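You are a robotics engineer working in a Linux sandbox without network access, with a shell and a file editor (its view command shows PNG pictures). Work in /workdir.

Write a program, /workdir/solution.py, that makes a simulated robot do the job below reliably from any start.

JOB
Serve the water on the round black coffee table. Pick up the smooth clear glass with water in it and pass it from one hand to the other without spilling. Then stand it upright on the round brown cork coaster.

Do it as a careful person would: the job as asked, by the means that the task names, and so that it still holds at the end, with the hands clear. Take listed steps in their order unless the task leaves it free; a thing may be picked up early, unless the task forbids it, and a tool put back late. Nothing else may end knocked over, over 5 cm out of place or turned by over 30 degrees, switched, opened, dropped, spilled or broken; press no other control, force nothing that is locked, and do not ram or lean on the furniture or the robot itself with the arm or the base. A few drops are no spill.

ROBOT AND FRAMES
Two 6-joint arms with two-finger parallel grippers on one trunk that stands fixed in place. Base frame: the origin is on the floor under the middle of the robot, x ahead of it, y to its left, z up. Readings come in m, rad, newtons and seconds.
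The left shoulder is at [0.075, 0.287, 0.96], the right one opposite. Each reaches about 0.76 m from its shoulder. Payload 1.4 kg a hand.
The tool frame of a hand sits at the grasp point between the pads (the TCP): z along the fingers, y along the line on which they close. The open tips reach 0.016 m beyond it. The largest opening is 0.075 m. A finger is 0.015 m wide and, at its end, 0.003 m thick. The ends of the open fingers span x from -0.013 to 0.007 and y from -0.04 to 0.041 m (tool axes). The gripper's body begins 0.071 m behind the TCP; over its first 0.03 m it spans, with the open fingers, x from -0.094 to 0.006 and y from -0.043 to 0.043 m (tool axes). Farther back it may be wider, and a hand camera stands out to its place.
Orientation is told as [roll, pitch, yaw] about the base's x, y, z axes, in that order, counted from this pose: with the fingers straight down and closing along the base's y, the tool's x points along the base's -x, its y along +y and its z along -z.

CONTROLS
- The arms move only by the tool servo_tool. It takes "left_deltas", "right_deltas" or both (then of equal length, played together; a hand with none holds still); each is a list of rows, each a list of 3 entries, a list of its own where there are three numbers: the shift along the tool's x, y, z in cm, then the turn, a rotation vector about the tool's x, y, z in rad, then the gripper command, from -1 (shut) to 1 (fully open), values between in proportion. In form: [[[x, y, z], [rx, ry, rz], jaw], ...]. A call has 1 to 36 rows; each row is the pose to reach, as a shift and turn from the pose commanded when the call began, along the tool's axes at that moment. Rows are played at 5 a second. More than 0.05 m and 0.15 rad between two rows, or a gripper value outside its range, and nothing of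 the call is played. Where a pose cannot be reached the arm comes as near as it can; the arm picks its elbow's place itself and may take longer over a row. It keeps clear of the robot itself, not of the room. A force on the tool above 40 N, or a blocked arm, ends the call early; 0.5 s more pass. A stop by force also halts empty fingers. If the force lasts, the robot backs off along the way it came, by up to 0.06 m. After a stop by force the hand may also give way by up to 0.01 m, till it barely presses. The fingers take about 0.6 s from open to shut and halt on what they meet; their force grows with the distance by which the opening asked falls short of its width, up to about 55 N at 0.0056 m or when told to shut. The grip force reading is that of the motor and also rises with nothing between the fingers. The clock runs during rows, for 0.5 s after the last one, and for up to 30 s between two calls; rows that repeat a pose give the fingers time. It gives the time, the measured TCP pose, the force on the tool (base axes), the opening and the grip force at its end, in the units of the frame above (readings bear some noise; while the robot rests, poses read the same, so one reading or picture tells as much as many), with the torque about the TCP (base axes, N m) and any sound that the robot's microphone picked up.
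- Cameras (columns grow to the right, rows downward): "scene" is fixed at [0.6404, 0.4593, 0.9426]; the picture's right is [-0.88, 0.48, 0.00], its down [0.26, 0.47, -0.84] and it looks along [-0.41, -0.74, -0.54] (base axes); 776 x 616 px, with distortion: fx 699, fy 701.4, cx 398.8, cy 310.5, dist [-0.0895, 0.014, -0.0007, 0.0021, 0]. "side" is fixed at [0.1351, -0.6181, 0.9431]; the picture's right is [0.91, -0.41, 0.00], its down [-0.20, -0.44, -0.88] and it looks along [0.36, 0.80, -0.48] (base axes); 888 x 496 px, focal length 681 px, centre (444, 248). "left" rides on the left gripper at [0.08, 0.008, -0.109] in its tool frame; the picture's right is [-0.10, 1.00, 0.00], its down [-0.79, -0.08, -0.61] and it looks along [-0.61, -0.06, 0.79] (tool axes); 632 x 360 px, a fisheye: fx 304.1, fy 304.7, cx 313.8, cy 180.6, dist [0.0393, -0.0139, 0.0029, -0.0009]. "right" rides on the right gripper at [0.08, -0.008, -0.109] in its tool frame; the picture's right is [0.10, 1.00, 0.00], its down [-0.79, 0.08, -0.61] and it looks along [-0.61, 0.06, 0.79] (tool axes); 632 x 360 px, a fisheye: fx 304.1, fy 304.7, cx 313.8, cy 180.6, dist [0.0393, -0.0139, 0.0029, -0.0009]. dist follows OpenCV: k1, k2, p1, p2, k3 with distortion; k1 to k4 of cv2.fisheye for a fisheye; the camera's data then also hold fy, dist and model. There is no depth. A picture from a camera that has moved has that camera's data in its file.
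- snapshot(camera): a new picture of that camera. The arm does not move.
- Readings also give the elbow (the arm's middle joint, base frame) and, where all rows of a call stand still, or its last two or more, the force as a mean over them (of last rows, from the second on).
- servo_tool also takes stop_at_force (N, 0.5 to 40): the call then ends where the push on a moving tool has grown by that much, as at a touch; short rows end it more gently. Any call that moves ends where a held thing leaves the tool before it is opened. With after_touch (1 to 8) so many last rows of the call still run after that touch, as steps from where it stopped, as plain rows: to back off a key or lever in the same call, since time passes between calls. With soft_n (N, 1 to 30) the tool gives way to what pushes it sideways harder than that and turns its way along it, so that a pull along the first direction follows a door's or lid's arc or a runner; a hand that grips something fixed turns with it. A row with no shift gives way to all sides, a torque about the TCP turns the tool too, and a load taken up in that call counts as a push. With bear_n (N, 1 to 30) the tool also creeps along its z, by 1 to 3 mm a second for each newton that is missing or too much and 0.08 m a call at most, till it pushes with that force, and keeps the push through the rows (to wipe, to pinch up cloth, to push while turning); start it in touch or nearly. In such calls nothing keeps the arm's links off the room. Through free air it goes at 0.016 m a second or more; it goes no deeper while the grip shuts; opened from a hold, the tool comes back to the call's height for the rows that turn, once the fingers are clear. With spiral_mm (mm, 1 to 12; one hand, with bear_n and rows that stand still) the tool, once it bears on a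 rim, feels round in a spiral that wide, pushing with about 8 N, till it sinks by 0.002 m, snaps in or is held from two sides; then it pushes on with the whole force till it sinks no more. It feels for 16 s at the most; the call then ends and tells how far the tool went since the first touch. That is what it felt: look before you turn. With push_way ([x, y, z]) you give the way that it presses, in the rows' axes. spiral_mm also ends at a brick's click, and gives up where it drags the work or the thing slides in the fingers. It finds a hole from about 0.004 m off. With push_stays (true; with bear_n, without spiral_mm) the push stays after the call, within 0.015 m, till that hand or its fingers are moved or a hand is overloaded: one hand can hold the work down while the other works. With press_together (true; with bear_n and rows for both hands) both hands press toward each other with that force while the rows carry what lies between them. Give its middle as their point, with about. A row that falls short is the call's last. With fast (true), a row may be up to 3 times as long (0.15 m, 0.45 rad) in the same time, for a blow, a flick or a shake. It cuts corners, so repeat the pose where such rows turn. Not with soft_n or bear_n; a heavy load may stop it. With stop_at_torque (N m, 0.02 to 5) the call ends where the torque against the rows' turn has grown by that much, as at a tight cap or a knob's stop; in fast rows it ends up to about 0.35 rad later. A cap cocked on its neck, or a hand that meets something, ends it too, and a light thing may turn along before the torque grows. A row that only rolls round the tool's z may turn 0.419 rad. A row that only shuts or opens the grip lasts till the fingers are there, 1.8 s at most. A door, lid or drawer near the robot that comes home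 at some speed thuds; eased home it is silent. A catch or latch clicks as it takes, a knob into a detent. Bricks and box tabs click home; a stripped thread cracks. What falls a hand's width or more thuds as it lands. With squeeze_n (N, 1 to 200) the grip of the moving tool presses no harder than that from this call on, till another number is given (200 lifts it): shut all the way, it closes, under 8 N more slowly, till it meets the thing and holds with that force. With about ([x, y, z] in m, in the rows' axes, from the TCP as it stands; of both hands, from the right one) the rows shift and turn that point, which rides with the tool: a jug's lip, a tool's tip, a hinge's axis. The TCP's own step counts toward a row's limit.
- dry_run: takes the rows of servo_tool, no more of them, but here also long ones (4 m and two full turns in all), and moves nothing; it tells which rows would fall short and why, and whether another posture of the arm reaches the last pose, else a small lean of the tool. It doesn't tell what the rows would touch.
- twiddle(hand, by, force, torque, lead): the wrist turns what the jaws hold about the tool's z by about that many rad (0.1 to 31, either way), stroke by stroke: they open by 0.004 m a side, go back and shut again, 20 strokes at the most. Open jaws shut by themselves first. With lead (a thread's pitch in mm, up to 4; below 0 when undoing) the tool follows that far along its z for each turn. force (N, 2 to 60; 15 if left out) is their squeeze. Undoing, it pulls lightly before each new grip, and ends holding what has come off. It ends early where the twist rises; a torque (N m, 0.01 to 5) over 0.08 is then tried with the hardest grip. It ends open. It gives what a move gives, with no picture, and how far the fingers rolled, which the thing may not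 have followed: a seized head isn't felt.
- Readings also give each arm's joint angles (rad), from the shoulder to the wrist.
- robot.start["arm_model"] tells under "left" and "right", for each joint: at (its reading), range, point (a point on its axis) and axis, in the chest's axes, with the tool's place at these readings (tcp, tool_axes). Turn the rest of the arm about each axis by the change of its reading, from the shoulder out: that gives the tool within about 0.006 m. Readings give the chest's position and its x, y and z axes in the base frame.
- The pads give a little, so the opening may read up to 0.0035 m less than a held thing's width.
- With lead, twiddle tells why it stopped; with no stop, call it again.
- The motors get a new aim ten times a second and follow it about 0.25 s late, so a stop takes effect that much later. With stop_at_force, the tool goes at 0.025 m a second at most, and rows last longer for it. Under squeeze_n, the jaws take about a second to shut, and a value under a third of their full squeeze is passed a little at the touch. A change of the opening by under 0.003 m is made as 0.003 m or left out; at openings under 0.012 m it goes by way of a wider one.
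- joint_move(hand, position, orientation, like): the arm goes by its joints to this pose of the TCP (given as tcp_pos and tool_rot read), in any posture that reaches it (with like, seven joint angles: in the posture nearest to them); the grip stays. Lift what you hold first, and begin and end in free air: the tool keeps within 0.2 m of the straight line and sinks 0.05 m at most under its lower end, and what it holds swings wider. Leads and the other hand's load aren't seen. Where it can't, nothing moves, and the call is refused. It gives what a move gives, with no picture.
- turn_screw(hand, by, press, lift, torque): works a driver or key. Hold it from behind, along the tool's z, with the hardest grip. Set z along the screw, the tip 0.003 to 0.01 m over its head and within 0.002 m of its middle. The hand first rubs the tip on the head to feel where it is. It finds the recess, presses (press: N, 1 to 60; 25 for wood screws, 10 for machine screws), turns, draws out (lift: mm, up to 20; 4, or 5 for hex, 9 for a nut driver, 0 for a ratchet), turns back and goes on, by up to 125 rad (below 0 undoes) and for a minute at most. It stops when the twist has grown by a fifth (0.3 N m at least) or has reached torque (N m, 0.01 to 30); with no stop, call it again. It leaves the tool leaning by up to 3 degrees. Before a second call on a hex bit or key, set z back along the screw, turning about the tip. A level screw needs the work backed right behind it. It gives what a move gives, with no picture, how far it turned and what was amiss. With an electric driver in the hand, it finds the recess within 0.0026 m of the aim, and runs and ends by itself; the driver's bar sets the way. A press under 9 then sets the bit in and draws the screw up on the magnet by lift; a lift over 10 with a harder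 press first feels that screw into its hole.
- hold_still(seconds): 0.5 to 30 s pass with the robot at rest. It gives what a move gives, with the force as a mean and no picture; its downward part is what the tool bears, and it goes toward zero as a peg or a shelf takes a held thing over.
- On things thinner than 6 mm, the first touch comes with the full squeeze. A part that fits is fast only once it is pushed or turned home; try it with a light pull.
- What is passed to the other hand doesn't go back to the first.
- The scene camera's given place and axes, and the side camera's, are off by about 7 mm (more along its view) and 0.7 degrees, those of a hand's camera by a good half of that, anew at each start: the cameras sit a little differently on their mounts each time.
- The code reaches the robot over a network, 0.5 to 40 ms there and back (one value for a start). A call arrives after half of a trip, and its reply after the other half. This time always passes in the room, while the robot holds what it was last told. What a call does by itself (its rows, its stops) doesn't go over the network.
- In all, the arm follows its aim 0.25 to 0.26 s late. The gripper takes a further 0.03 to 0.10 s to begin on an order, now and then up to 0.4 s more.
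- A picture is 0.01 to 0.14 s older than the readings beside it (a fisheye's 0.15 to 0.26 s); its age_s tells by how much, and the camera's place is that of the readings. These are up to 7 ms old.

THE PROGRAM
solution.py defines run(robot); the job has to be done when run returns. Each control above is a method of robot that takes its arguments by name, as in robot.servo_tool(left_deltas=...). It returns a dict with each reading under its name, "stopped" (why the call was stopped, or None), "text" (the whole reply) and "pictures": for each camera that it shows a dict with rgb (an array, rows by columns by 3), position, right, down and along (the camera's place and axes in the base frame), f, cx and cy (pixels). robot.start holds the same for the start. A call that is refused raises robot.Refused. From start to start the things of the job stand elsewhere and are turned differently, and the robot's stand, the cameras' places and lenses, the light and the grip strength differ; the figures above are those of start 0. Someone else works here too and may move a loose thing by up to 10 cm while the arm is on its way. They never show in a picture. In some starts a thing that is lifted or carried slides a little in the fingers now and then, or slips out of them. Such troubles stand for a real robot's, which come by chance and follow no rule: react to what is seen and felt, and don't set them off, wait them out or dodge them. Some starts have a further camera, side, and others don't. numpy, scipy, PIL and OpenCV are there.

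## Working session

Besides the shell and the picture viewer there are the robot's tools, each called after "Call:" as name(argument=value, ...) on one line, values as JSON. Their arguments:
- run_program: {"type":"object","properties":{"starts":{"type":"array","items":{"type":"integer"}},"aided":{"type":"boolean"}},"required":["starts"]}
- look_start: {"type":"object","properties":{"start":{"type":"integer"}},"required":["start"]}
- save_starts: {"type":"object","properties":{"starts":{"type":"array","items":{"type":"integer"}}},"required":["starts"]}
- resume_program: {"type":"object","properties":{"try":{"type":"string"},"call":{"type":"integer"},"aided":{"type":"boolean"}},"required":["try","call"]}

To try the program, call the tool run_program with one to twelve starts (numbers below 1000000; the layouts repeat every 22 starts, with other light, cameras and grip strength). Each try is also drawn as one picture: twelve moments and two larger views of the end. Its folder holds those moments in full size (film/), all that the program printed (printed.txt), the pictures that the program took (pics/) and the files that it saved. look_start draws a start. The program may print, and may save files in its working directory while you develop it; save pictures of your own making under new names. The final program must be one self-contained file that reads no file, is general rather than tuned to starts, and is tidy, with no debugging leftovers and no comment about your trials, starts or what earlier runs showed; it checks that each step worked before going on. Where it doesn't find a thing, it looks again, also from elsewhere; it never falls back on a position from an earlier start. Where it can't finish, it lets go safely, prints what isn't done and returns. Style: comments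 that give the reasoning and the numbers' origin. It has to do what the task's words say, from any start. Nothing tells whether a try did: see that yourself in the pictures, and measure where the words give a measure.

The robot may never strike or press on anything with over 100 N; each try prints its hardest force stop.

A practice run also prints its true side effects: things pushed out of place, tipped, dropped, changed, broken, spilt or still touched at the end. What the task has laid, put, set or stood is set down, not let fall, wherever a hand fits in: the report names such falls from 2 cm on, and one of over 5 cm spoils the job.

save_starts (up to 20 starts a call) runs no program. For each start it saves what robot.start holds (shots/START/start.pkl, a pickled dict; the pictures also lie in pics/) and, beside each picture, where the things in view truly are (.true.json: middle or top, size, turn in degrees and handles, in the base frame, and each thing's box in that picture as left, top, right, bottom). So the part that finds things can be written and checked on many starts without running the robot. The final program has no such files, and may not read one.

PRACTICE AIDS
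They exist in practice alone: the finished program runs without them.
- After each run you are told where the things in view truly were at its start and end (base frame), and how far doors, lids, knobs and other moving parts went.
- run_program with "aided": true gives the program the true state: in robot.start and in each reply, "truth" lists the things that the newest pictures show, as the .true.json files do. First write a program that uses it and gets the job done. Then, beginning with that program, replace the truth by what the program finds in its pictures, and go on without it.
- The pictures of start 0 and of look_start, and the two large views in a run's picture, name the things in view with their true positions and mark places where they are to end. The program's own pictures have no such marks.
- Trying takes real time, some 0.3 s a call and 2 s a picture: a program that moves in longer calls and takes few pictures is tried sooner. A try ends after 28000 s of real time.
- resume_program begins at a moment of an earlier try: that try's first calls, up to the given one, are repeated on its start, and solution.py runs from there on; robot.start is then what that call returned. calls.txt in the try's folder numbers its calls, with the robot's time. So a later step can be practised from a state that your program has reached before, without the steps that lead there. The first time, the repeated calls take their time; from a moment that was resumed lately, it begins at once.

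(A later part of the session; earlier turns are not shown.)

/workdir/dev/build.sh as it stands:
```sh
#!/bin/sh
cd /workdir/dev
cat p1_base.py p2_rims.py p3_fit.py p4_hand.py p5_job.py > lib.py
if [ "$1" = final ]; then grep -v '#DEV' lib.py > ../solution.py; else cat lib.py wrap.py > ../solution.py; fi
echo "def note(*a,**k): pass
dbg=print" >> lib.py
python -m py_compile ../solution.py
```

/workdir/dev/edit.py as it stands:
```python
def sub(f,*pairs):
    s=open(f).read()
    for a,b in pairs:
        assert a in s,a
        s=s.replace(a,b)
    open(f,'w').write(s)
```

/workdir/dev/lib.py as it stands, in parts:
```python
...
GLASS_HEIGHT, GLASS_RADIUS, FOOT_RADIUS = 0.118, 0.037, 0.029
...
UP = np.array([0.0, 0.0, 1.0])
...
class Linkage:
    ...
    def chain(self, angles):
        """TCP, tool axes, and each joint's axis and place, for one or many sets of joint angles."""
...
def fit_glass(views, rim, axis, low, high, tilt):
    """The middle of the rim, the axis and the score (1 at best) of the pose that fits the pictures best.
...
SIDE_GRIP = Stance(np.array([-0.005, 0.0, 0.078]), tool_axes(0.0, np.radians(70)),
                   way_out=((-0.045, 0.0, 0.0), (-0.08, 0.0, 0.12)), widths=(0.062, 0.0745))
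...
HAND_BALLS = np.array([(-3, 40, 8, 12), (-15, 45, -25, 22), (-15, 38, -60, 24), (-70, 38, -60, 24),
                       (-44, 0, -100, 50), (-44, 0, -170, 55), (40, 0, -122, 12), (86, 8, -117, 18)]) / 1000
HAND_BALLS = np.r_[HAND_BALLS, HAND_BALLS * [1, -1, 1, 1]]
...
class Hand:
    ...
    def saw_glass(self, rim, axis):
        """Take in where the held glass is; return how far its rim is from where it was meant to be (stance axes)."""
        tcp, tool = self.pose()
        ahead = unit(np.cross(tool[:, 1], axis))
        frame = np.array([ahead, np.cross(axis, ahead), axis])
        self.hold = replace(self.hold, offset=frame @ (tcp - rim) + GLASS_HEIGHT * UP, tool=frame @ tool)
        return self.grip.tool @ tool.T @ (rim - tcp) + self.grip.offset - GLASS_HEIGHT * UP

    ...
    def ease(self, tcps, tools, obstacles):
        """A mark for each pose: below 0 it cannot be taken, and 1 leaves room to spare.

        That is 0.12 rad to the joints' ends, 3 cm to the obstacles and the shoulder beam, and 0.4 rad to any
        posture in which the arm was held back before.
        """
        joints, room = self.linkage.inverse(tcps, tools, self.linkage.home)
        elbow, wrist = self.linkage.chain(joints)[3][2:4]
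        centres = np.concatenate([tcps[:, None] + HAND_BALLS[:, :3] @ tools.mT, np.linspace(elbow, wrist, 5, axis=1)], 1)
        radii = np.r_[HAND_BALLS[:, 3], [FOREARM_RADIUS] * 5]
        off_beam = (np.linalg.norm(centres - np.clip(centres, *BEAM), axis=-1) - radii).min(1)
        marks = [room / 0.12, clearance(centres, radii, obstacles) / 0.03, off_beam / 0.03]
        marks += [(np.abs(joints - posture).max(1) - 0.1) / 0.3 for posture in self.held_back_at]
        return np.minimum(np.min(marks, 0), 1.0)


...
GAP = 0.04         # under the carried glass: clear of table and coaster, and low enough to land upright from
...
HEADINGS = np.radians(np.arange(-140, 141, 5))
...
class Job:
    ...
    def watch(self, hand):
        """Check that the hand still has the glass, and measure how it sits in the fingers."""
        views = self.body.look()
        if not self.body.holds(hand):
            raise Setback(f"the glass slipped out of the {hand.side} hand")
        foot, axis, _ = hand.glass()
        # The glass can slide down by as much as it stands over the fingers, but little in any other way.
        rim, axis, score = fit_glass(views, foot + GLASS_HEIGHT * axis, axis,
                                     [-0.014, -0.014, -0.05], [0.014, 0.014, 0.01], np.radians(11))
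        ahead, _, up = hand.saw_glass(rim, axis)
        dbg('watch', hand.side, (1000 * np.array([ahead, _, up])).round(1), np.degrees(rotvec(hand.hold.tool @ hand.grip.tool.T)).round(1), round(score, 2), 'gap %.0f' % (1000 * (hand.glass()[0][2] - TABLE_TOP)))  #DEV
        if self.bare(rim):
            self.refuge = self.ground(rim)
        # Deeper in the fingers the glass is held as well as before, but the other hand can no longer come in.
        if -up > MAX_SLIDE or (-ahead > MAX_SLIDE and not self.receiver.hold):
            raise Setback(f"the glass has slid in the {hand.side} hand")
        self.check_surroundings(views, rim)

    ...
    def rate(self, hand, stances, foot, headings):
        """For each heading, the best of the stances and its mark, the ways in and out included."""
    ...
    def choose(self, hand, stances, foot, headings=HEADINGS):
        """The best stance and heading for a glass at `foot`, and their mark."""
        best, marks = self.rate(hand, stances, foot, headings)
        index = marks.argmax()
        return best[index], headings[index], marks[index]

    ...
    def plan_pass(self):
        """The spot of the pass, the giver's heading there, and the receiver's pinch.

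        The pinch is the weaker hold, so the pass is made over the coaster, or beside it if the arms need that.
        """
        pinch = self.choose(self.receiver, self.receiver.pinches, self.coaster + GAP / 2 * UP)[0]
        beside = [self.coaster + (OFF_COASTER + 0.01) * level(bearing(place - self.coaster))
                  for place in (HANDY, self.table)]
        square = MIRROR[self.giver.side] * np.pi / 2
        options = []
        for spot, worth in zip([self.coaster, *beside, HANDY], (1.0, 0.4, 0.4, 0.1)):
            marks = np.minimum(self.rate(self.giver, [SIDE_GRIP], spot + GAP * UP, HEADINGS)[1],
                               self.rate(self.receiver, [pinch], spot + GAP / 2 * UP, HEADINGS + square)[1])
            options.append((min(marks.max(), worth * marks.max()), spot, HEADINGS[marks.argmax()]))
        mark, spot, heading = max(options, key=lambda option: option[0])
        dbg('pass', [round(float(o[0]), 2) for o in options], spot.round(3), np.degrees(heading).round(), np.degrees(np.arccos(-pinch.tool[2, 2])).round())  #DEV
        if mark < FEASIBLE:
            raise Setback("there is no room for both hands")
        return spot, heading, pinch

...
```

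```bash
cd /workdir/dev; cat p2_rims.py p3_fit.py; cat wrap.py; sed -n 235,262p p1_base.py
```

```text
# ---------------------------------------------------------------------------------------------- finding things
# Each picture is redrawn as a map of a level plane. Only what truly lies in that plane falls on the same cells
# from every camera, so circles of a known radius and height stand out once the pictures' votes are added up.

Vessel = namedtuple("Vessel", "top radius votes")  # an upright cylinder: the middle of its rim, and how sure it is

# Measured rims: height over the table, radius, and the least votes (a flawless ring in every picture gets 1;
# clutter gets about 0.1). Height and radius together tell the smooth clear glass from the others.
RIMS = [(0.1185, RIM_RADIUS, 0.16),  # the clear glass on the table
        (0.1245, RIM_RADIUS, 0.16),  # the clear glass on the coaster
        (0.122, 0.0445, 0.14),       # the ribbed, tinted glasses, whose rims are the faintest
        (0.078, 0.0315, 0.25)]       # the paper cups


def plane_grid(centre, half, cell):
    steps = np.arange(-half, half + cell / 2, cell)
    return centre + np.stack([*np.meshgrid(steps, steps), np.zeros((len(steps),) * 2)], -1)


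def peak(grid, votes):
    index = np.unravel_index(votes.argmax(), votes.shape)
    return grid[index].copy(), votes[index]


def ring_kernel(radius, width):
    """Weights on a ring (sizes in cells), and the angle of each cell about its middle."""
    steps = np.arange(-int(radius + 3 * width), int(radius + 3 * width) + 1)
    x, y = np.meshgrid(steps, steps)
    ring = np.exp(-0.5 * ((np.hypot(x, y) - radius) / width) ** 2)
    return (ring / ring.sum()).astype(np.float32), np.arctan2(y, x).astype(np.float32)


def gather(image, kernel):
    return cv2.filter2D(image, -1, kernel, borderType=cv2.BORDER_CONSTANT)


def ridge_field(image, floor):
    """Per pixel, the direction across a thin light line as (cos, sin) of the doubled angle; fades under `floor`."""
    down, right = np.gradient(image)
    (down_down, down_right), right_right = np.gradient(down), np.gradient(right, axis=1)
    field = np.dstack([down_down - right_right, -2 * down_right]) * (down_down + right_right < 0)[..., None]
    return field / (np.linalg.norm(field, axis=-1, keepdims=True) + floor)


def disc_votes(view, grid, radius, blur):
    """For each cell: how much warmer (red over blue) a disc round it is than its surroundings, from -1 to 1."""
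    cell = grid[0, 1, 0] - grid[0, 0, 0]
    pixels = view.project(grid)
    warmth = np.clip(blurred(view.rgb[..., 0] - view.rgb[..., 2], 1.0), 15, 55) / 40  # table below, cork above
    image = blurred(sample(warmth, pixels), blur / cell)
    down, right = np.gradient(image) * view.inside(pixels) * np.float32(np.sqrt(2 * np.pi) * blur / cell)
    ring, angle = ring_kernel(radius / cell, 0.7)
    return -gather(right, ring * np.cos(angle)) - gather(down, ring * np.sin(angle))


def find_table(views):
    """The middle of the table top, anywhere in front of the robot. The blur allows for the cameras' errors."""
    grid = plane_grid(np.array([0.55, 0.0, TABLE_TOP]), 0.7, 0.008)
    return peak(grid, -np.mean([disc_votes(view, grid, TABLE_RADIUS, 0.016) for view in views], 0))[0]


def find_coaster(views, table, blur=0.004):
    """The middle of the coaster's top, and its votes."""
    grid = plane_grid(at_height(table, COASTER_TOP), TABLE_RADIUS + 0.02, 0.003)
    votes = np.mean([disc_votes(view, grid, COASTER_RADIUS, blur) for view in views], 0)
    return peak(grid, votes * (span(grid, table) < TABLE_RADIUS - 0.02))


def rim_votes(view, grid, radius):
    """For each cell: how much of a thin light ring shows round it, and how much of that ring is in view."""
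    cell = grid[0, 1, 0] - grid[0, 0, 0]
    pixels = view.project(grid)
    # Green and blue leave the warm floor and the cork dark; the logarithm takes out the exposure.
    image = blurred(np.log(view.rgb[..., 1] + view.rgb[..., 2] + 20), 0.7)
    seen = view.inside(pixels).astype(np.float32)
    field = ridge_field(blurred(sample(image, pixels), 0.7), 0.015) * seen[..., None]
    ring, angle = ring_kernel(radius / cell, 0.6)
    votes = gather(field[..., 0], ring * np.cos(2 * angle)) + gather(field[..., 1], ring * np.sin(2 * angle))
    return votes, gather(seen, ring)


def find_vessels(views, table):
    """All glasses and cups that stand on the table, the surest first."""
    rims = []
    for height, radius, least in RIMS:
        grid = plane_grid(table + height * UP, TABLE_RADIUS + 0.02, 0.0015)
        votes, seen = np.sum([rim_votes(view, grid, radius) for view in views], 0)
        votes /= np.maximum(seen, 0.6 * len(views))  # one or two pictures alone cannot tell a rim's height
        for _ in range(3):
            rim = Vessel(peak(grid, votes)[0], radius, votes.max())
            votes[span(grid, rim.top) < 0.05] = 0
            if rim.votes > least and span(rim.top, table) < TABLE_RADIUS:
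                rims.append(rim)
    return distinct(sorted(rims, key=lambda rim: -rim.votes))


def distinct(vessels):
    """No two vessels can stand less than a cup's width apart: of such, keep the first."""
    kept = []
    for vessel in vessels:
        if all(span(vessel.top, other.top) > 0.06 for other in kept):
            kept.append(vessel)
    return kept


# --------------------------------------------------------------------------------------- the pose of the glass

# The measured outline of the clear glass: depth under the rim, radius.
PROFILE = np.array([(0.0, 0.0362), (0.012, GLASS_RADIUS), (0.03, GLASS_RADIUS), (0.068, 0.0345), (0.1, 0.0315),
                    (0.116, FOOT_RADIUS)])


def outline_fields(view):
    """Directions across edges and across thin lines, as doubled angles. Glass is faint, so contrast counts little."""
    image = blurred(np.log(view.rgb + 20), 1.0)
    down, right = np.gradient(image, axis=(0, 1))
    edges = np.dstack([(right ** 2 - down ** 2).sum(-1), (2 * right * down).sum(-1)])
    edges /= np.linalg.norm(edges, axis=-1, keepdims=True) + 0.001
    # The rim is lighter than a dark background and darker than a light one: take its distance from the median.
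    lines = np.abs(image - np.log(cv2.medianBlur(view.data["rgb"], 13) + np.float32(20))).sum(-1)
    return edges, ridge_field(blurred(lines, 1.3), 0.006)


def agreement(view, field, lines):
    """How well each line in space runs along the field's edges, from -1 to 1."""
    pixels = view.project(lines)
    x, y = np.moveaxis(unit(np.diff(pixels, axis=1)), -1, 0)
    middles = (pixels[:, 1:] + pixels[:, :-1]) / 2
    found = sample(field, middles)
    return ((found[..., 0] * (y * y - x * x) - found[..., 1] * 2 * x * y) * view.inside(middles)).mean(1)


def glass_lines(eye, rims, axes):
    """For many poses of the glass: its rim, its two side outlines and the front of its foot, as seen from `eye`."""
    rims, axes = rims[:, None], axes[:, None]
    height = np.sum((eye - rims) * axes, -1, keepdims=True)
    toward = eye - rims - height * axes
    distance = np.linalg.norm(toward, axis=-1, keepdims=True)
    toward = toward / distance
    across = np.cross(axes, toward)

    def at(depth, radius, angle):
        return rims - depth * axes + radius * (np.cos(angle) * toward + np.sin(angle) * across)

    depths = np.linspace(0.002, 0.112, 15)[:, None]
    radii = np.interp(depths, *PROFILE.T)
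    taper = -np.gradient(radii, depths[:, 0], axis=0)
    grazing = np.arccos(np.clip((radii + taper * (height + depths)) / distance, -1, 1))
    return (at(0.0, RIM_RADIUS, np.linspace(-np.pi, np.pi, 41)[:, None]), at(depths, radii, grazing),
            at(depths, radii, -grazing), at(*PROFILE[-1], np.linspace(-1.1, 1.1, 9)[:, None]))


def fit_glass(views, rim, axis, low, high, tilt):
    """The middle of the rim, the axis and the score (1 at best) of the pose that fits the pictures best.

    It is sought from rim + low to rim + high and within `tilt` of the axis, by differential evolution on ever
    sharper pictures, since reflections and things behind the glass make many false peaks.
    """
    def poses(guesses):
        return guesses[..., :3], unit(np.insert(guesses[..., 3:], 2, 1.0, axis=-1))

    def score(guesses, fields):
        total = 0.0
        for view, (edges, ridges) in zip(views, fields):
            ring, one_wall, other_wall, foot = glass_lines(view.position, *poses(guesses))
            total += (0.5 * agreement(view, ridges, ring) + 0.2 * agreement(view, edges, one_wall)  # by their lengths
                      + 0.2 * agreement(view, edges, other_wall) + 0.1 * agreement(view, edges, foot))
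        return total / len(views)

    rng = np.random.default_rng(0)
    low, high = np.r_[rim + low, axis[:2] - tilt], np.r_[rim + high, axis[:2] + tilt]
    sharp = [outline_fields(view) for view in views]
    guesses = rng.uniform(low, high, (3000, 5))
    for blur, count in ((3.5, 200), (2.0, 100), (0.8, 50)):
        fields = [[blurred(field, blur) for field in pair] for pair in sharp]
        scores = score(guesses, fields)
        best = np.argsort(-scores)[:count]
        guesses, scores = guesses[best], scores[best]
        for _ in range(15):
            one, other = guesses[rng.integers(count, size=(2, count))]
            leaders = guesses[np.argsort(-scores)[rng.integers(count // 5, size=count)]]
            bred = np.clip(guesses + rng.uniform(0.2, 0.9, (count, 1)) * (leaders - guesses + one - other), low, high)
            bred_scores = score(bred, fields)
            guesses[bred_scores > scores] = bred[bred_scores > scores]
            scores = np.maximum(bred_scores, scores)
    return *poses(guesses[scores.argmax()]), scores.max()


import pickle as _pickle, time as _time, traceback as _tb
_LOG = []
class _Robot:
    def __init__(s, r):
        s._r = r; s.start = r.start; s.Refused = r.Refused; _LOG.clear(); _LOG.append(('start', {}, r.start, ''))
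    def __getattr__(s, name):
        def call(**kw):
            d = getattr(s._r, name)(**kw)
            _LOG.append((name, kw, d, '>'.join(f.name for f in _tb.extract_stack()[-8:-1])))
            return d
        return call
def note(tag, **kw): _LOG.append(('note', kw, {}, tag))
import builtins as _b, io as _io
def dbg(*a, **k):
    f = _io.StringIO(); _b.print(*a, **k, file=f); _LOG.append(('note', {'text': f.getvalue()}, {}, 'print'))
def print(*a, **k):
    dbg(*a, **k); _b.print(sum(x[0] != 'note' for x in _LOG) - 1, *a, **k)
_run = run
def run(robot):
    t = _time.process_time()
    try: _run(_Robot(robot))
    finally:
        _pickle.dump(_LOG, open('log.pkl', 'wb'))
        print('cpu %.0f' % (_time.process_time() - t))

def finger_outline(opening):
    """Points on both fingers' edges, with the directions along and outward (tool axes)."""
    share = np.linspace(0.1, 0.9, 10)[:, None, None]
    first, last, outward = np.moveaxis(FINGER_EDGES, 1, 0)
    one = np.array(np.broadcast_arrays(first + share * (last - first) + [0, opening / 2, 0],
                                       unit(last - first), unit(outward))).reshape(3, -1, 3)
    return np.concatenate([one, one * [1, -1, 1]], axis=1)


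def finger_edges(views):
    """Outline points of the fingers, the pixels at which they show in one hand's pictures, and the normals there."""
    view = views[0]
    # In the mean picture the background fades, and the dark fingers stay sharp.
    image = blurred(np.log(np.mean([each.rgb[..., 0] for each in views], 0) + 8), 0.7)
    local, along, outward = finger_outline(view.opening)
    points = view.tcp + local @ view.tool.T
    normals = pixel_normals(view, points, along @ view.tool.T, outward @ view.tool.T)[1]
    # First the outline as a whole, for camera shifts of up to four times their spread; then each point by itself.
    shifts = np.array(list(itertools.product(np.arange(-0.015, 0.0151, 0.001), repeat=3))) - view.camera.error[:3]
    pixels = view.project(points - (shifts @ view.tool.T)[:, None])
    step = sample(image, pixels + 1.5 * normals) - sample(image, pixels - 1.5 * normals)
    pixels = pixels[np.tanh(step / 0.3).mean(1).argmax()]
    offsets = np.arange(-3, 3.01, 0.1)
    line = pixels[:, None] + offsets[:, None] * normals[:, None]
    image = np.exp(image)
    step = sample(image, line + normals[:, None]) - sample(image, line - normals[:, None])
    good = step.max(1) > 8  # grey levels: more than grain
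```

```bash
cd /workdir/dev; cat t_mock.py; cat edit.py; cat pr.py; ls /workdir/runs | tail -20
```

```text
# kinematic dry run of the whole job: least marks along all rows
from t_plan import *
import lib,traceback,sys
from multiprocessing import Pool
lib.dbg=lambda *a,**k:None
def mock(s,foot=None,coaster=None,swap=False,vp=0):
    j=job(s);B=j.body;log=[]
    if foot is not None: j.foot=foot
    if coaster is not None: j.coaster=coaster
    j.giver=j.receiver=None
    if swap: j.giver,j.receiver=B.hands
    def balls(h,q):
        T,R,_,P=h.linkage.chain(q)
        return np.concatenate([T[:,None]+HAND_BALLS[:,:3]@R.mT,np.linspace(P[2],P[3],5,axis=1),P[4][:,None]],1),np.r_[HAND_BALLS[:,3],[.06]*5,.045],T,R
    def play(paths,loads=None):
        tag='>'.join(f.name for f in traceback.extract_stack()[-4:-2]);n=len(next(iter(paths.values())));C={}
        for h in B.hands:
            q=np.array(paths.get(h,[h.aim]*n));c,r,T,R=balls(h,q);C[h]=c
            if h in paths:
                log.append(('beam',(np.linalg.norm(c-np.clip(c,*BEAM),axis=-1)-r)[:,:-1].min(),h.side,tag))
                log.append(('obst',clearance(c,r,j.obstacles).min(),h.side,tag))
                if not any(x.hold for x in B.hands) and 'pick_up' not in tag and 'release' not in tag: log.append(('glass',clearance(c,r,[Vessel(j.foot+.118*UP,.035,1)]).min(),h.side,tag))
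                log.append(('room',np.minimum(q-h.linkage.low,h.linkage.high-q).min(),h.side,tag))
                log.append(('-step',-np.abs(np.diff(np.r_[[h.aim],q],axis=0)).max(),h.side,tag))
                h.aim=h.joints=q[-1]
                if loads: h.load=loads[h]
                if h.hold and h.load: j.foot=h.glass()[0]
        a,b=C.values();d=np.linalg.norm(a[:,:,None]-b[:,None],axis=-1)-r[:,None]-r
        close=j.receiver and j.giver.hold and j.receiver.jaw<1 or 'release' in tag
        log.append(('arms_pass' if close else 'arms',d.min(),'',tag))
    B.play=play;B.holds=lambda h:True;B.look=lambda names=None:[type('V',(),dict(camera=c)) for c in B.cameras.values()]
    j.locate=j.line_up=j.watch=j.find_things=lambda v:None;j.check_surroundings=lambda v,g:None;j.calibrated=True
    for _ in range(vp): next(j.viewpoints)
    try:
        for k in range(3):
            j.survey()
            if j.placed: break
            j.go_on()
    except Setback as e: return str(e)
    return ('fetch ' if k>1 else '')+' '.join('| %s %.3f %s %s'%(m[0],m[1],m[2][:1],m[3].split('>')[-1]) for key in('beam','obst','glass','room','-step','arms') for m in [min((l for l in log if l[0]==key),key=lambda l:l[1])])
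def f(s): return '%2d %s'%(s,mock(s,vp=s//22))
if __name__=='__main__':
    with Pool(2) as p: print('\n'.join(p.map(f,range(40))))
def sub(f,*pairs):
    s=open(f).read()
    for a,b in pairs:
        assert a in s,a
        s=s.replace(a,b)
    open(f,'w').write(s)
from an5 import *
for r in sys.argv[1:]:
    print('==',r);n=0
    for m,kw,d,t in logof(r):
        if m not in('note','start'): n+=1
        if t=='print': print(n,kw['text'],end='')
014_start204
014_start205
014_start206
014_start207
014_start208
014_start209
015_start208
016_start203
016_start210
016_start211
016_start212
016_start213
016_start214
016_start215
016_start216
016_start217
016_start218
016_start219
016_start220
017_start211
```

```bash
cd /workdir; ls -la runs/017_start211; cat runs/017_start211/printed.txt | head -30; tail -5 runs/017_start211/calls.txt; ls -la solution.py dev/p*.py
```

```text
total 1420
drwxr-xr-x  4 agent agent   4096 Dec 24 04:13 .
drwxr-xr-x 91 agent agent   4096 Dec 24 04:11 ..
-rw-r--r--  1 agent agent   4032 Jan  1  1970 calls.txt
-rw-r--r--  1 agent agent 467767 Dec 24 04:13 dry.pkl
drwxr-xr-x  2 agent agent   4096 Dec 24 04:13 film
-rw-r--r--  1 agent agent 891796 Jan  1  1970 film.png
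drwxr-xr-x  2 agent agent   4096 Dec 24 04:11 pics
-rw-r--r--  1 agent agent    934 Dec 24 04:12 printed.txt
-rw-r--r--  1 agent agent  61716 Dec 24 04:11 solution.py
left hand would fall short: row 31, 32, 33, 34, 35, 36 (row 31: the arm would meet the robot's body; short by 0.019 m and 0.035 rad; no clear posture reaches the last pose from here; it does with the tool turned by [-0.07, 0.157, -0.489] rad about the base axes)
left hand would fall short: row 22, 23, 24, 25, 26, 27, 28, 29, 30, 31, 32, 33, 34, 35, 36 (row 22: the arm would meet the robot's body; short by 0.013 m and 0.035 rad; no clear posture reaches the last pose from here)
right hand would fall short: row 16, 17, 18, 19, 20, 21, 22, 23, 24, 25, 26, 27, 28, 29, 30, 31, 32, 33, 34, 35, 36 (row 16: the arm would meet the robot's body; short by 0.008 m and 0.035 rad; no clear posture reaches the last pose from here)
right hand would fall short: row 25, 26, 27, 28, 29, 30, 31, 32, 33, 34, 35, 36 (row 25: the arm would meet the robot's body; short by 0.005 m and 0.017 rad; no clear posture reaches the last pose from here)
226 5.8 s dry_run
227 5.8 s dry_run
228 5.8 s dry_run
229 5.8 s dry_run
230 5.9 s dry_run
-rw-r--r-- 1 agent agent 17941 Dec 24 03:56 dev/p1_base.py
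-rw-r--r-- 1 agent agent  5254 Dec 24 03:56 dev/p2_rims.py
-rw-r--r-- 1 agent agent  4373 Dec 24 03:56 dev/p3_fit.py
-rw-r--r-- 1 agent agent 12689 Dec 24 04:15 dev/p4_hand.py
-rw-r--r-- 1 agent agent 21097 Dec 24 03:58 dev/p5_job.py
-rw-r--r-- 1 agent agent   185 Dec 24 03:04 dev/pr.py
-rw-r--r-- 1 agent agent 62321 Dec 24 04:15 solution.py
```

```bash
cd /workdir/dev; python - <<'E'
from edit import sub
sub('p5_job.py',
("""        pinch = self.choose(self.receiver, self.receiver.pinches, self.coaster + GAP / 2 * UP)[0]
""","""        pinch = self.choose(self.receiver, self.receiver.pinches, self.coaster)[0]
"""),
("""            marks = np.minimum(self.rate(self.giver, [SIDE_GRIP], spot + GAP * UP, HEADINGS)[1],
                               self.rate(self.receiver, [pinch], spot + GAP / 2 * UP, HEADINGS + square)[1])
""","""            marks = np.min([self.rate(self.giver, [SIDE_GRIP], spot + GAP * UP, HEADINGS)[1],
                            self.rate(self.receiver, [pinch], spot + GAP * UP, HEADINGS + square)[1],
                            self.rate(self.receiver, [pinch], spot, HEADINGS + square)[1]], 0)
"""),
("""        rim, axis, score = fit_glass(views, foot + GLASS_HEIGHT * axis, axis,
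                                     [-0.014, -0.014, -0.05], [0.014, 0.014, 0.01], np.radians(11))
        ahead, _, up = hand.saw_glass(rim, axis)
""","""        rim, axis, _ = fit_glass(views, foot + GLASS_HEIGHT * axis, axis,
                                 [-0.014, -0.014, -0.05], [0.014, 0.014, 0.01], np.radians(11))
        score = _  #DEV
        ahead, _, up = hand.saw_glass(rim, axis)
"""))
sub('p4_hand.py',
("""        elbow, wrist = self.linkage.chain(joints)[3][2:4]
        centres = np.concatenate([tcps[:, None] + HAND_BALLS[:, :3] @ tools.mT, np.linspace(elbow, wrist, 5, axis=1)], 1)
""","""        elbow, wrist = self.linkage.chain(joints)[3][2:4]
        forearm = np.linspace(elbow, wrist, 5, axis=1)
        centres = np.concatenate([tcps[:, None] + HAND_BALLS[:, :3] @ tools.mT, forearm], 1)
"""))
E
./build.sh; grep -v '#DEV' lib.py | awk 'length>120'; time python t_mock.py
```

```text
 0 | beam 0.031 r pick_up | obst 0.014 l release | glass 0.062 l survey | room 0.000 l survey | -step -0.316 l survey | arms 0.041  pass_over
 1 | beam 0.042 l pick_up | obst 0.006 l set_down | glass 0.062 l survey | room 0.000 l survey | -step -0.282 r survey | arms 0.041  pass_over
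 2 | beam 0.028 r pick_up | obst 0.040 l carry | glass 0.063 l survey | room 0.000 l survey | -step -0.315 l survey | arms 0.041  pass_over
 3 | beam 0.041 l carry | obst 0.055 r pick_up | glass 0.063 l survey | room 0.000 l survey | -step -0.271 r survey | arms 0.041  pass_over
 4 | beam 0.036 r carry | obst 0.028 r carry | glass 0.062 l survey | room 0.000 l survey | -step -0.402 l survey | arms 0.041  pass_over
 5 | beam 0.030 r carry | obst 0.005 r pick_up | glass 0.062 l survey | room 0.000 l survey | -step -0.277 l survey | arms 0.041  pass_over
 6 | beam 0.031 l carry | obst 0.038 l release | glass 0.063 l survey | room 0.000 l survey | -step -0.359 l survey | arms 0.041  pass_over
 7 | beam 0.035 l carry | obst 0.058 r pick_up | glass 0.063 l survey | room 0.000 l survey | -step -0.390 r survey | arms 0.041  pass_over
 8 | beam 0.024 r pass_over | obst 0.021 r carry | glass 0.062 l survey | room 0.056 r release | -step -0.251 r survey | arms 0.040  pass_over
 9 | beam 0.032 l pick_up | obst 0.031 l set_down | glass 0.063 l survey | room 0.000 l survey | -step -0.388 l survey | arms 0.041  pass_over
10 | beam 0.033 l carry | obst 0.031 l set_down | glass 0.062 l survey | room 0.000 r survey | -step -0.360 r survey | arms 0.041  pass_over
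11 | beam 0.037 l carry | obst 0.064 r pick_up | glass 0.063 l survey | room 0.000 l survey | -step -0.361 r survey | arms 0.041  pass_over
12 | beam 0.040 r carry | obst 0.028 r carry | glass 0.062 l survey | room 0.000 r survey | -step -0.403 r survey | arms 0.041  pass_over
13 | beam 0.027 r carry | obst 0.039 r pick_up | glass 0.062 l survey | room 0.000 r survey | -step -0.313 r survey | arms 0.041  pass_over
14 | beam 0.035 l carry | obst 0.030 r close_on | glass 0.063 l survey | room 0.000 l survey | -step -0.354 l survey | arms 0.041  pass_over
15 | beam 0.031 l carry | obst 0.045 r carry | glass 0.063 l survey | room 0.000 l survey | -step -0.404 l survey | arms 0.041  pass_over
16 | beam 0.046 l carry | obst 0.038 r close_on | glass 0.063 l survey | room 0.000 l survey | -step -0.363 r survey | arms 0.041  pass_over
17 | beam 0.038 l carry | obst 0.024 l set_down | glass 0.062 l survey | room 0.000 r survey | -step -0.255 r survey | arms 0.041  pass_over
18 | beam 0.011 r pick_up | obst 0.031 l release | glass 0.062 l survey | room 0.000 l survey | -step -0.320 l survey | arms 0.041  pass_over
19 | beam 0.033 l carry | obst 0.070 l carry | glass 0.062 l survey | room 0.000 l survey | -step -0.388 r survey | arms 0.041  pass_over
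20 | beam 0.045 l carry | obst 0.014 r pick_up | glass 0.063 l survey | room 0.000 l survey | -step -0.390 l survey | arms 0.041  pass_over
21 | beam 0.033 l carry | obst 0.063 r pick_up | glass 0.063 l survey | room 0.000 l survey | -step -0.405 l survey | arms 0.041  pass_over
22 | beam 0.031 l carry | obst 0.014 l release | glass 0.062 l survey | room 0.000 l survey | -step -0.321 l survey | arms 0.041  pass_over
23 | beam 0.042 l pick_up | obst 0.006 l set_down | glass 0.062 l survey | room 0.000 l survey | -step -0.283 r survey | arms 0.041  pass_over
24 | beam 0.030 r carry | obst 0.040 l carry | glass 0.064 l survey | room 0.000 l survey | -step -0.312 l survey | arms 0.041  pass_over
25 | beam 0.042 l carry | obst 0.055 r pick_up | glass 0.063 l survey | room 0.000 l survey | -step -0.267 l survey | arms 0.041  pass_over
26 | beam 0.036 r carry | obst 0.028 r carry | glass 0.062 l survey | room 0.000 l survey | -step -0.265 l survey | arms 0.041  pass_over
27 | beam 0.030 r carry | obst 0.005 r pick_up | glass 0.062 l survey | room 0.000 l survey | -step -0.279 l survey | arms 0.041  pass_over
28 | beam 0.031 l carry | obst 0.038 l release | glass 0.063 l survey | room 0.000 l survey | -step -0.366 l survey | arms 0.041  pass_over
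29 | beam 0.034 r survey | obst 0.058 r pick_up | glass 0.063 l survey | room 0.000 l survey | -step -0.365 l survey | arms 0.041  pass_over
30 | beam 0.024 r pass_over | obst 0.021 r carry | glass 0.062 l survey | room 0.059 r release | -step -0.235 r survey | arms 0.040  pass_over
31 | beam 0.033 l pick_up | obst 0.031 l set_down | glass 0.063 l survey | room 0.000 l survey | -step -0.379 l survey | arms 0.041  pass_over
32 | beam 0.033 l carry | obst 0.031 l set_down | glass 0.062 l survey | room 0.000 r survey | -step -0.319 r survey | arms 0.041  pass_over
33 | beam 0.037 l carry | obst 0.064 r pick_up | glass 0.063 l survey | room 0.000 l survey | -step -0.267 r survey | arms 0.041  pass_over
34 | beam 0.040 r carry | obst 0.028 r carry | glass 0.062 l survey | room 0.000 r survey | -step -0.405 r survey | arms 0.041  pass_over
35 | beam 0.021 l survey | obst 0.039 r pick_up | glass 0.062 l survey | room 0.000 r survey | -step -0.322 r survey | arms 0.041  pass_over
36 | beam 0.035 l carry | obst 0.030 r close_on | glass 0.063 l survey | room 0.000 l survey | -step -0.356 r survey | arms 0.041  pass_over
37 | beam 0.031 l carry | obst 0.045 r carry | glass 0.063 l survey | room 0.000 l survey | -step -0.401 l survey | arms 0.041  pass_over
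38 | beam 0.046 l carry | obst 0.038 r close_on | glass 0.063 l survey | room 0.000 l survey | -step -0.387 l survey | arms 0.041  pass_over
39 | beam 0.038 l carry | obst 0.024 l set_down | glass 0.062 l survey | room 0.000 r survey | -step -0.261 r survey | arms 0.041  pass_over
real	0m31.387s
user	0m58.401s
sys	0m0.496s
```

Call:
run_program(starts=[211,221,222,223,224,225,226,227,228,229,230,233], aided=true)

```text
start 211: the program ran to its end; ended at 162 s after 139 calls; force stops 0; side effects: none; picture: runs/018_start211/film.png
truly, at the start (base frame, m): used clear glass middle [0.397, 0.12, 0.484], turned 40.0 degrees; coaster middle [0.367, 0.244, 0.428], turned -142.0 degrees; used paper cup middle [0.492, 0.294, 0.464], turned 10.0 degrees; used smoked glass middle [0.627, 0.252, 0.486], turned 45.0 degrees
truly, at the end (base frame, m): used clear glass middle [0.368, 0.243, 0.49], turned 44.0 degrees; coaster middle [0.367, 0.244, 0.428], turned -142.0 degrees; used paper cup middle [0.492, 0.294, 0.464], turned 10.0 degrees; used amber glass middle [0.536, 0.028, 0.486], turned 45.0 degrees; used paper cup middle [0.624, 0.15, 0.464], turned 165.0 degrees; used smoked glass middle [0.627, 0.252, 0.486], turned 45.0 degrees; round coffee table middle [0.491, 0.159, 0.212], turned 45.0 degrees
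121 Setback: the coaster was not found.
139 Done: the glass was passed from hand to hand and stands on the coaster.
139 cpu 36

start 221: the program ran to its end; ended at 152 s after 121 calls; force stops 0; side effects: none; picture: runs/018_start221/film.png
truly, at the start (base frame, m): used clear glass middle [0.46, -0.015, 0.484], turned 137.0 degrees; coaster middle [0.561, 0.058, 0.428], turned -32.0 degrees; used amber glass middle [0.669, -0.103, 0.486], turned 45.0 degrees; used paper cup middle [0.625, 0.162, 0.464], turned 10.0 degrees; used paper cup middle [0.757, 0.019, 0.464], turned 165.0 degrees; used smoked glass middle [0.76, 0.12, 0.486], turned 45.0 degrees
truly, at the end (base frame, m): used clear glass middle [0.561, 0.059, 0.49], turned 110.0 degrees; coaster middle [0.561, 0.058, 0.428], turned -32.0 degrees; used paper cup middle [0.625, 0.162, 0.464], turned 10.0 degrees; used amber glass middle [0.669, -0.103, 0.486], turned 45.0 degrees; used smoked glass middle [0.76, 0.12, 0.486], turned 45.0 degrees; used paper cup middle [0.757, 0.019, 0.464], turned 165.0 degrees
121 Done: the glass was passed from hand to hand and stands on the coaster.
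121 cpu 33

start 222: the program ran to its end; ended at 154 s after 133 calls; force stops 0; side effects: none; picture: runs/018_start222/film.png
truly, at the start (base frame, m): used clear glass middle [0.392, -0.107, 0.484], turned 39.0 degrees; coaster middle [0.374, 0.027, 0.428], turned 39.0 degrees; used paper cup middle [0.551, 0.088, 0.464], turned 10.0 degrees; used amber glass middle [0.595, -0.177, 0.486], turned 45.0 degrees; used smoked glass middle [0.686, 0.046, 0.486], turned 45.0 degrees; used paper cup middle [0.683, -0.056, 0.464], turned 165.0 degrees
truly, at the end (base frame, m): used clear glass middle [0.371, 0.026, 0.49], turned 15.0 degrees; coaster middle [0.374, 0.027, 0.428], turned 39.0 degrees; used paper cup middle [0.551, 0.088, 0.464], turned 10.0 degrees; used amber glass middle [0.595, -0.177, 0.486], turned 45.0 degrees; used smoked glass middle [0.686, 0.046, 0.486], turned 45.0 degrees; used paper cup middle [0.683, -0.056, 0.464], turned 165.0 degrees; round coffee table middle [0.55, -0.047, 0.212], turned 45.0 degrees
133 Done: the glass was passed from hand to hand and stands on the coaster.
133 cpu 38

start 223: the program ran to its end; ended at 218 s after 183 calls; force stops 0; side effects: none; picture: runs/018_start223/film.png
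truly, at the start (base frame, m): used clear glass middle [0.485, -0.126, 0.484], turned 66.0 degrees; coaster middle [0.438, 0.057, 0.428], turned 126.0 degrees; used paper cup middle [0.591, 0.124, 0.464], turned 10.0 degrees; used amber glass middle [0.635, -0.141, 0.486], turned 45.0 degrees; used smoked glass middle [0.726, 0.082, 0.486], turned 45.0 degrees; used paper cup middle [0.723, -0.019, 0.464], turned 165.0 degrees; round coffee table middle [0.59, -0.011, 0.212], turned 45.0 degrees
truly, at the end (base frame, m): used clear glass middle [0.442, 0.057, 0.49], turned 56.0 degrees; coaster middle [0.438, 0.056, 0.428], turned 126.0 degrees; used paper cup middle [0.591, 0.124, 0.464], turned 10.0 degrees; used amber glass middle [0.635, -0.141, 0.486], turned 45.0 degrees; used smoked glass middle [0.726, 0.082, 0.486], turned 45.0 degrees; used paper cup middle [0.723, -0.019, 0.464], turned 165.0 degrees; round coffee table middle [0.59, -0.011, 0.212], turned 45.0 degrees
46 Setback: the glass has slid in the right hand.
183 Done: the glass was passed from hand to hand and stands on the coaster.
183 cpu 48

start 224: the program ran to its end; ended at 151 s after 127 calls; force stops 0; side effects: none; picture: runs/018_start224/film.png
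truly, at the start (base frame, m): used clear glass middle [0.517, -0.09, 0.484], turned 118.0 degrees; coaster middle [0.409, -0.023, 0.428], turned 130.0 degrees; used amber glass middle [0.614, -0.229, 0.486], turned 45.0 degrees; used paper cup middle [0.57, 0.036, 0.464], turned 10.0 degrees; used paper cup middle [0.702, -0.107, 0.464], turned 165.0 degrees; used smoked glass middle [0.705, -0.005, 0.486], turned 45.0 degrees
truly, at the end (base frame, m): used clear glass middle [0.411, -0.027, 0.49], turned 101.0 degrees; coaster middle [0.41, -0.024, 0.428], turned 130.0 degrees; used paper cup middle [0.57, 0.036, 0.464], turned 10.0 degrees; used amber glass middle [0.614, -0.229, 0.486], turned 45.0 degrees; used smoked glass middle [0.705, -0.005, 0.486], turned 45.0 degrees; used paper cup middle [0.702, -0.107, 0.464], turned 165.0 degrees; round coffee table middle [0.569, -0.098, 0.212], turned 45.0 degrees
127 Done: the glass was passed from hand to hand and stands on the coaster.
127 cpu 35

start 225: the program ran to its end; ended at 163 s after 133 calls; force stops 0; side effects: none; picture: runs/018_start225/film.png
truly, at the start (base frame, m): used clear glass middle [0.527, -0.155, 0.484], turned -103.0 degrees; coaster middle [0.395, -0.073, 0.428], turned 76.0 degrees; used paper cup middle [0.572, 0.038, 0.464], turned 10.0 degrees; used amber glass middle [0.616, -0.227, 0.486], turned 45.0 degrees; used smoked glass middle [0.707, -0.003, 0.486], turned 45.0 degrees; used paper cup middle [0.704, -0.105, 0.464], turned 165.0 degrees
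truly, at the end (base frame, m): used clear glass middle [0.399, -0.078, 0.49], turned -122.0 degrees; coaster middle [0.395, -0.073, 0.428], turned 76.0 degrees; used paper cup middle [0.572, 0.038, 0.464], turned 10.0 degrees; used amber glass middle [0.616, -0.227, 0.486], turned 45.0 degrees; used smoked glass middle [0.707, -0.003, 0.486], turned 45.0 degrees; used paper cup middle [0.704, -0.105, 0.464], turned 165.0 degrees; round coffee table middle [0.571, -0.096, 0.212], turned 45.0 degrees
133 Done: the glass was passed from hand to hand and stands on the coaster.
133 cpu 39

start 226: the program ran to its end; ended at 211 s after 170 calls; force stops 0; side effects: none; picture: runs/018_start226/film.png
truly, at the start (base frame, m): used clear glass middle [0.46, -0.198, 0.484], turned 93.0 degrees; coaster middle [0.488, -0.008, 0.428], turned 45.0 degrees; used paper cup middle [0.611, 0.033, 0.464], turned 10.0 degrees; used amber glass middle [0.655, -0.232, 0.486], turned 45.0 degrees
truly, at the end (base frame, m): used clear glass middle [0.492, -0.009, 0.49], turned 97.0 degrees; coaster middle [0.488, -0.008, 0.428], turned 45.0 degrees; used paper cup middle [0.611, 0.033, 0.464], turned 10.0 degrees; used amber glass middle [0.655, -0.232, 0.486], turned 45.0 degrees; used smoked glass middle [0.746, -0.008, 0.486], turned 45.0 degrees; used paper cup middle [0.743, -0.11, 0.464], turned 165.0 degrees; round coffee table middle [0.61, -0.101, 0.212], turned 45.0 degrees
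47 Setback: stopped in row 15 (right hand): the held thing left the tool; the commanded pose is now the measured one.
170 Done: the glass was passed from hand to hand and stands on the coaster.
170 cpu 47

start 227: the program ran to its end; ended at 227 s after 189 calls; force stops 0; side effects: none; picture: runs/018_start227/film.png
truly, at the start (base frame, m): used clear glass middle [0.563, -0.15, 0.484], turned 148.0 degrees; coaster middle [0.492, 0.038, 0.428], turned -123.0 degrees; used paper cup middle [0.661, 0.124, 0.464], turned 10.0 degrees; used amber glass middle [0.705, -0.141, 0.486], turned 45.0 degrees; used smoked glass middle [0.796, 0.083, 0.486], turned 45.0 degrees
truly, at the end (base frame, m): used clear glass middle [0.494, 0.035, 0.49], turned 152.0 degrees; coaster middle [0.492, 0.038, 0.428], turned -123.0 degrees; used paper cup middle [0.661, 0.124, 0.464], turned 10.0 degrees; used amber glass middle [0.705, -0.141, 0.486], turned 45.0 degrees; used smoked glass middle [0.796, 0.083, 0.486], turned 45.0 degrees
58 Setback: something on the table has been moved.
189 Done: the glass was passed from hand to hand and stands on the coaster.
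189 cpu 51

start 228: the program ran to its end; ended at 167 s after 145 calls; force stops 0; side effects: none; picture: runs/018_start228/film.png
truly, at the start (base frame, m): used clear glass middle [0.442, -0.12, 0.484], turned -21.0 degrees; coaster middle [0.504, 0.052, 0.428], turned -45.0 degrees; used amber glass middle [0.613, -0.119, 0.486], turned 45.0 degrees; used paper cup middle [0.569, 0.146, 0.464], turned 10.0 degrees; used smoked glass middle [0.704, 0.104, 0.486], turned 45.0 degrees
truly, at the end (base frame, m): used clear glass middle [0.501, 0.048, 0.49], turned -61.0 degrees; coaster middle [0.504, 0.051, 0.428], turned -45.0 degrees; used paper cup middle [0.569, 0.146, 0.464], turned 10.0 degrees; used amber glass middle [0.613, -0.119, 0.486], turned 45.0 degrees; used smoked glass middle [0.704, 0.104, 0.486], turned 45.0 degrees; used paper cup middle [0.701, 0.003, 0.464], turned 165.0 degrees; round coffee table middle [0.569, 0.011, 0.212], turned 45.0 degrees
127 Setback: the coaster was not found.
145 Done: the glass was passed from hand to hand and stands on the coaster.
145 cpu 38

start 229: the program ran to its end; ended at 226 s after 189 calls; force stops 0; side effects: none; picture: runs/018_start229/film.png
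truly, at the start (base frame, m): used clear glass middle [0.47, -0.092, 0.484], turned -37.0 degrees; coaster middle [0.526, 0.026, 0.428], turned 45.0 degrees; used paper cup middle [0.649, 0.067, 0.464], turned 10.0 degrees; used amber glass middle [0.692, -0.198, 0.486], turned 45.0 degrees
truly, at the end (base frame, m): used clear glass middle [0.53, 0.026, 0.49], turned -55.0 degrees; coaster middle [0.526, 0.026, 0.428], turned 45.0 degrees; used paper cup middle [0.649, 0.067, 0.464], turned 10.0 degrees; used amber glass middle [0.692, -0.198, 0.486], turned 45.0 degrees; used smoked glass middle [0.783, 0.025, 0.486], turned 45.0 degrees; used paper cup middle [0.78, -0.077, 0.464], turned 165.0 degrees; round coffee table middle [0.648, -0.068, 0.212], turned 45.0 degrees
58 Setback: the glass has slid in the right hand.
189 Done: the glass was passed from hand to hand and stands on the coaster.
189 cpu 50

start 230: the program ran to its end; ended at 150 s after 127 calls; force stops 0; side effects: none; picture: runs/018_start230/film.png
truly, at the start (base frame, m): used clear glass middle [0.376, -0.01, 0.484], turned 155.0 degrees; coaster middle [0.47, 0.085, 0.428], turned 48.0 degrees; used paper cup middle [0.543, 0.172, 0.464], turned 10.0 degrees; used smoked glass middle [0.678, 0.13, 0.486], turned 45.0 degrees; used amber glass middle [0.587, -0.093, 0.486], turned 45.0 degrees; used paper cup middle [0.675, 0.029, 0.464], turned 165.0 degrees; round coffee table middle [0.542, 0.037, 0.212], turned 45.0 degrees
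truly, at the end (base frame, m): used clear glass middle [0.473, 0.083, 0.49], turned 153.0 degrees; coaster middle [0.47, 0.085, 0.428], turned 48.0 degrees; used paper cup middle [0.543, 0.172, 0.464], turned 10.0 degrees; used amber glass middle [0.587, -0.093, 0.486], turned 45.0 degrees; used smoked glass middle [0.678, 0.13, 0.486], turned 45.0 degrees; used paper cup middle [0.675, 0.029, 0.464], turned 165.0 degrees; round coffee table middle [0.542, 0.037, 0.212], turned 45.0 degrees
127 Done: the glass was passed from hand to hand and stands on the coaster.
127 cpu 35

start 233: the program ran to its end; ended at 159 s after 139 calls; force stops 0; side effects: none; picture: runs/018_start233/film.png
truly, at the start (base frame, m): used clear glass middle [0.397, 0.12, 0.484], turned 40.0 degrees; coaster middle [0.367, 0.244, 0.428], turned -142.0 degrees; used amber glass middle [0.536, 0.028, 0.486], turned 45.0 degrees; used paper cup middle [0.492, 0.294, 0.464], turned 10.0 degrees; used paper cup middle [0.624, 0.15, 0.464], turned 165.0 degrees; used smoked glass middle [0.627, 0.252, 0.486], turned 45.0 degrees
truly, at the end (base frame, m): used clear glass middle [0.363, 0.242, 0.49], turned 56.0 degrees; coaster middle [0.367, 0.244, 0.428], turned -142.0 degrees; used paper cup middle [0.492, 0.294, 0.464], turned 10.0 degrees; used amber glass middle [0.536, 0.028, 0.486], turned 45.0 degrees; used paper cup middle [0.624, 0.15, 0.464], turned 165.0 degrees; used smoked glass middle [0.627, 0.252, 0.486], turned 45.0 degrees; round coffee table middle [0.491, 0.159, 0.212], turned 45.0 degrees
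121 Setback: the coaster was not found.
139 Done: the glass was passed from hand to hand and stands on the coaster.
139 cpu 35
```

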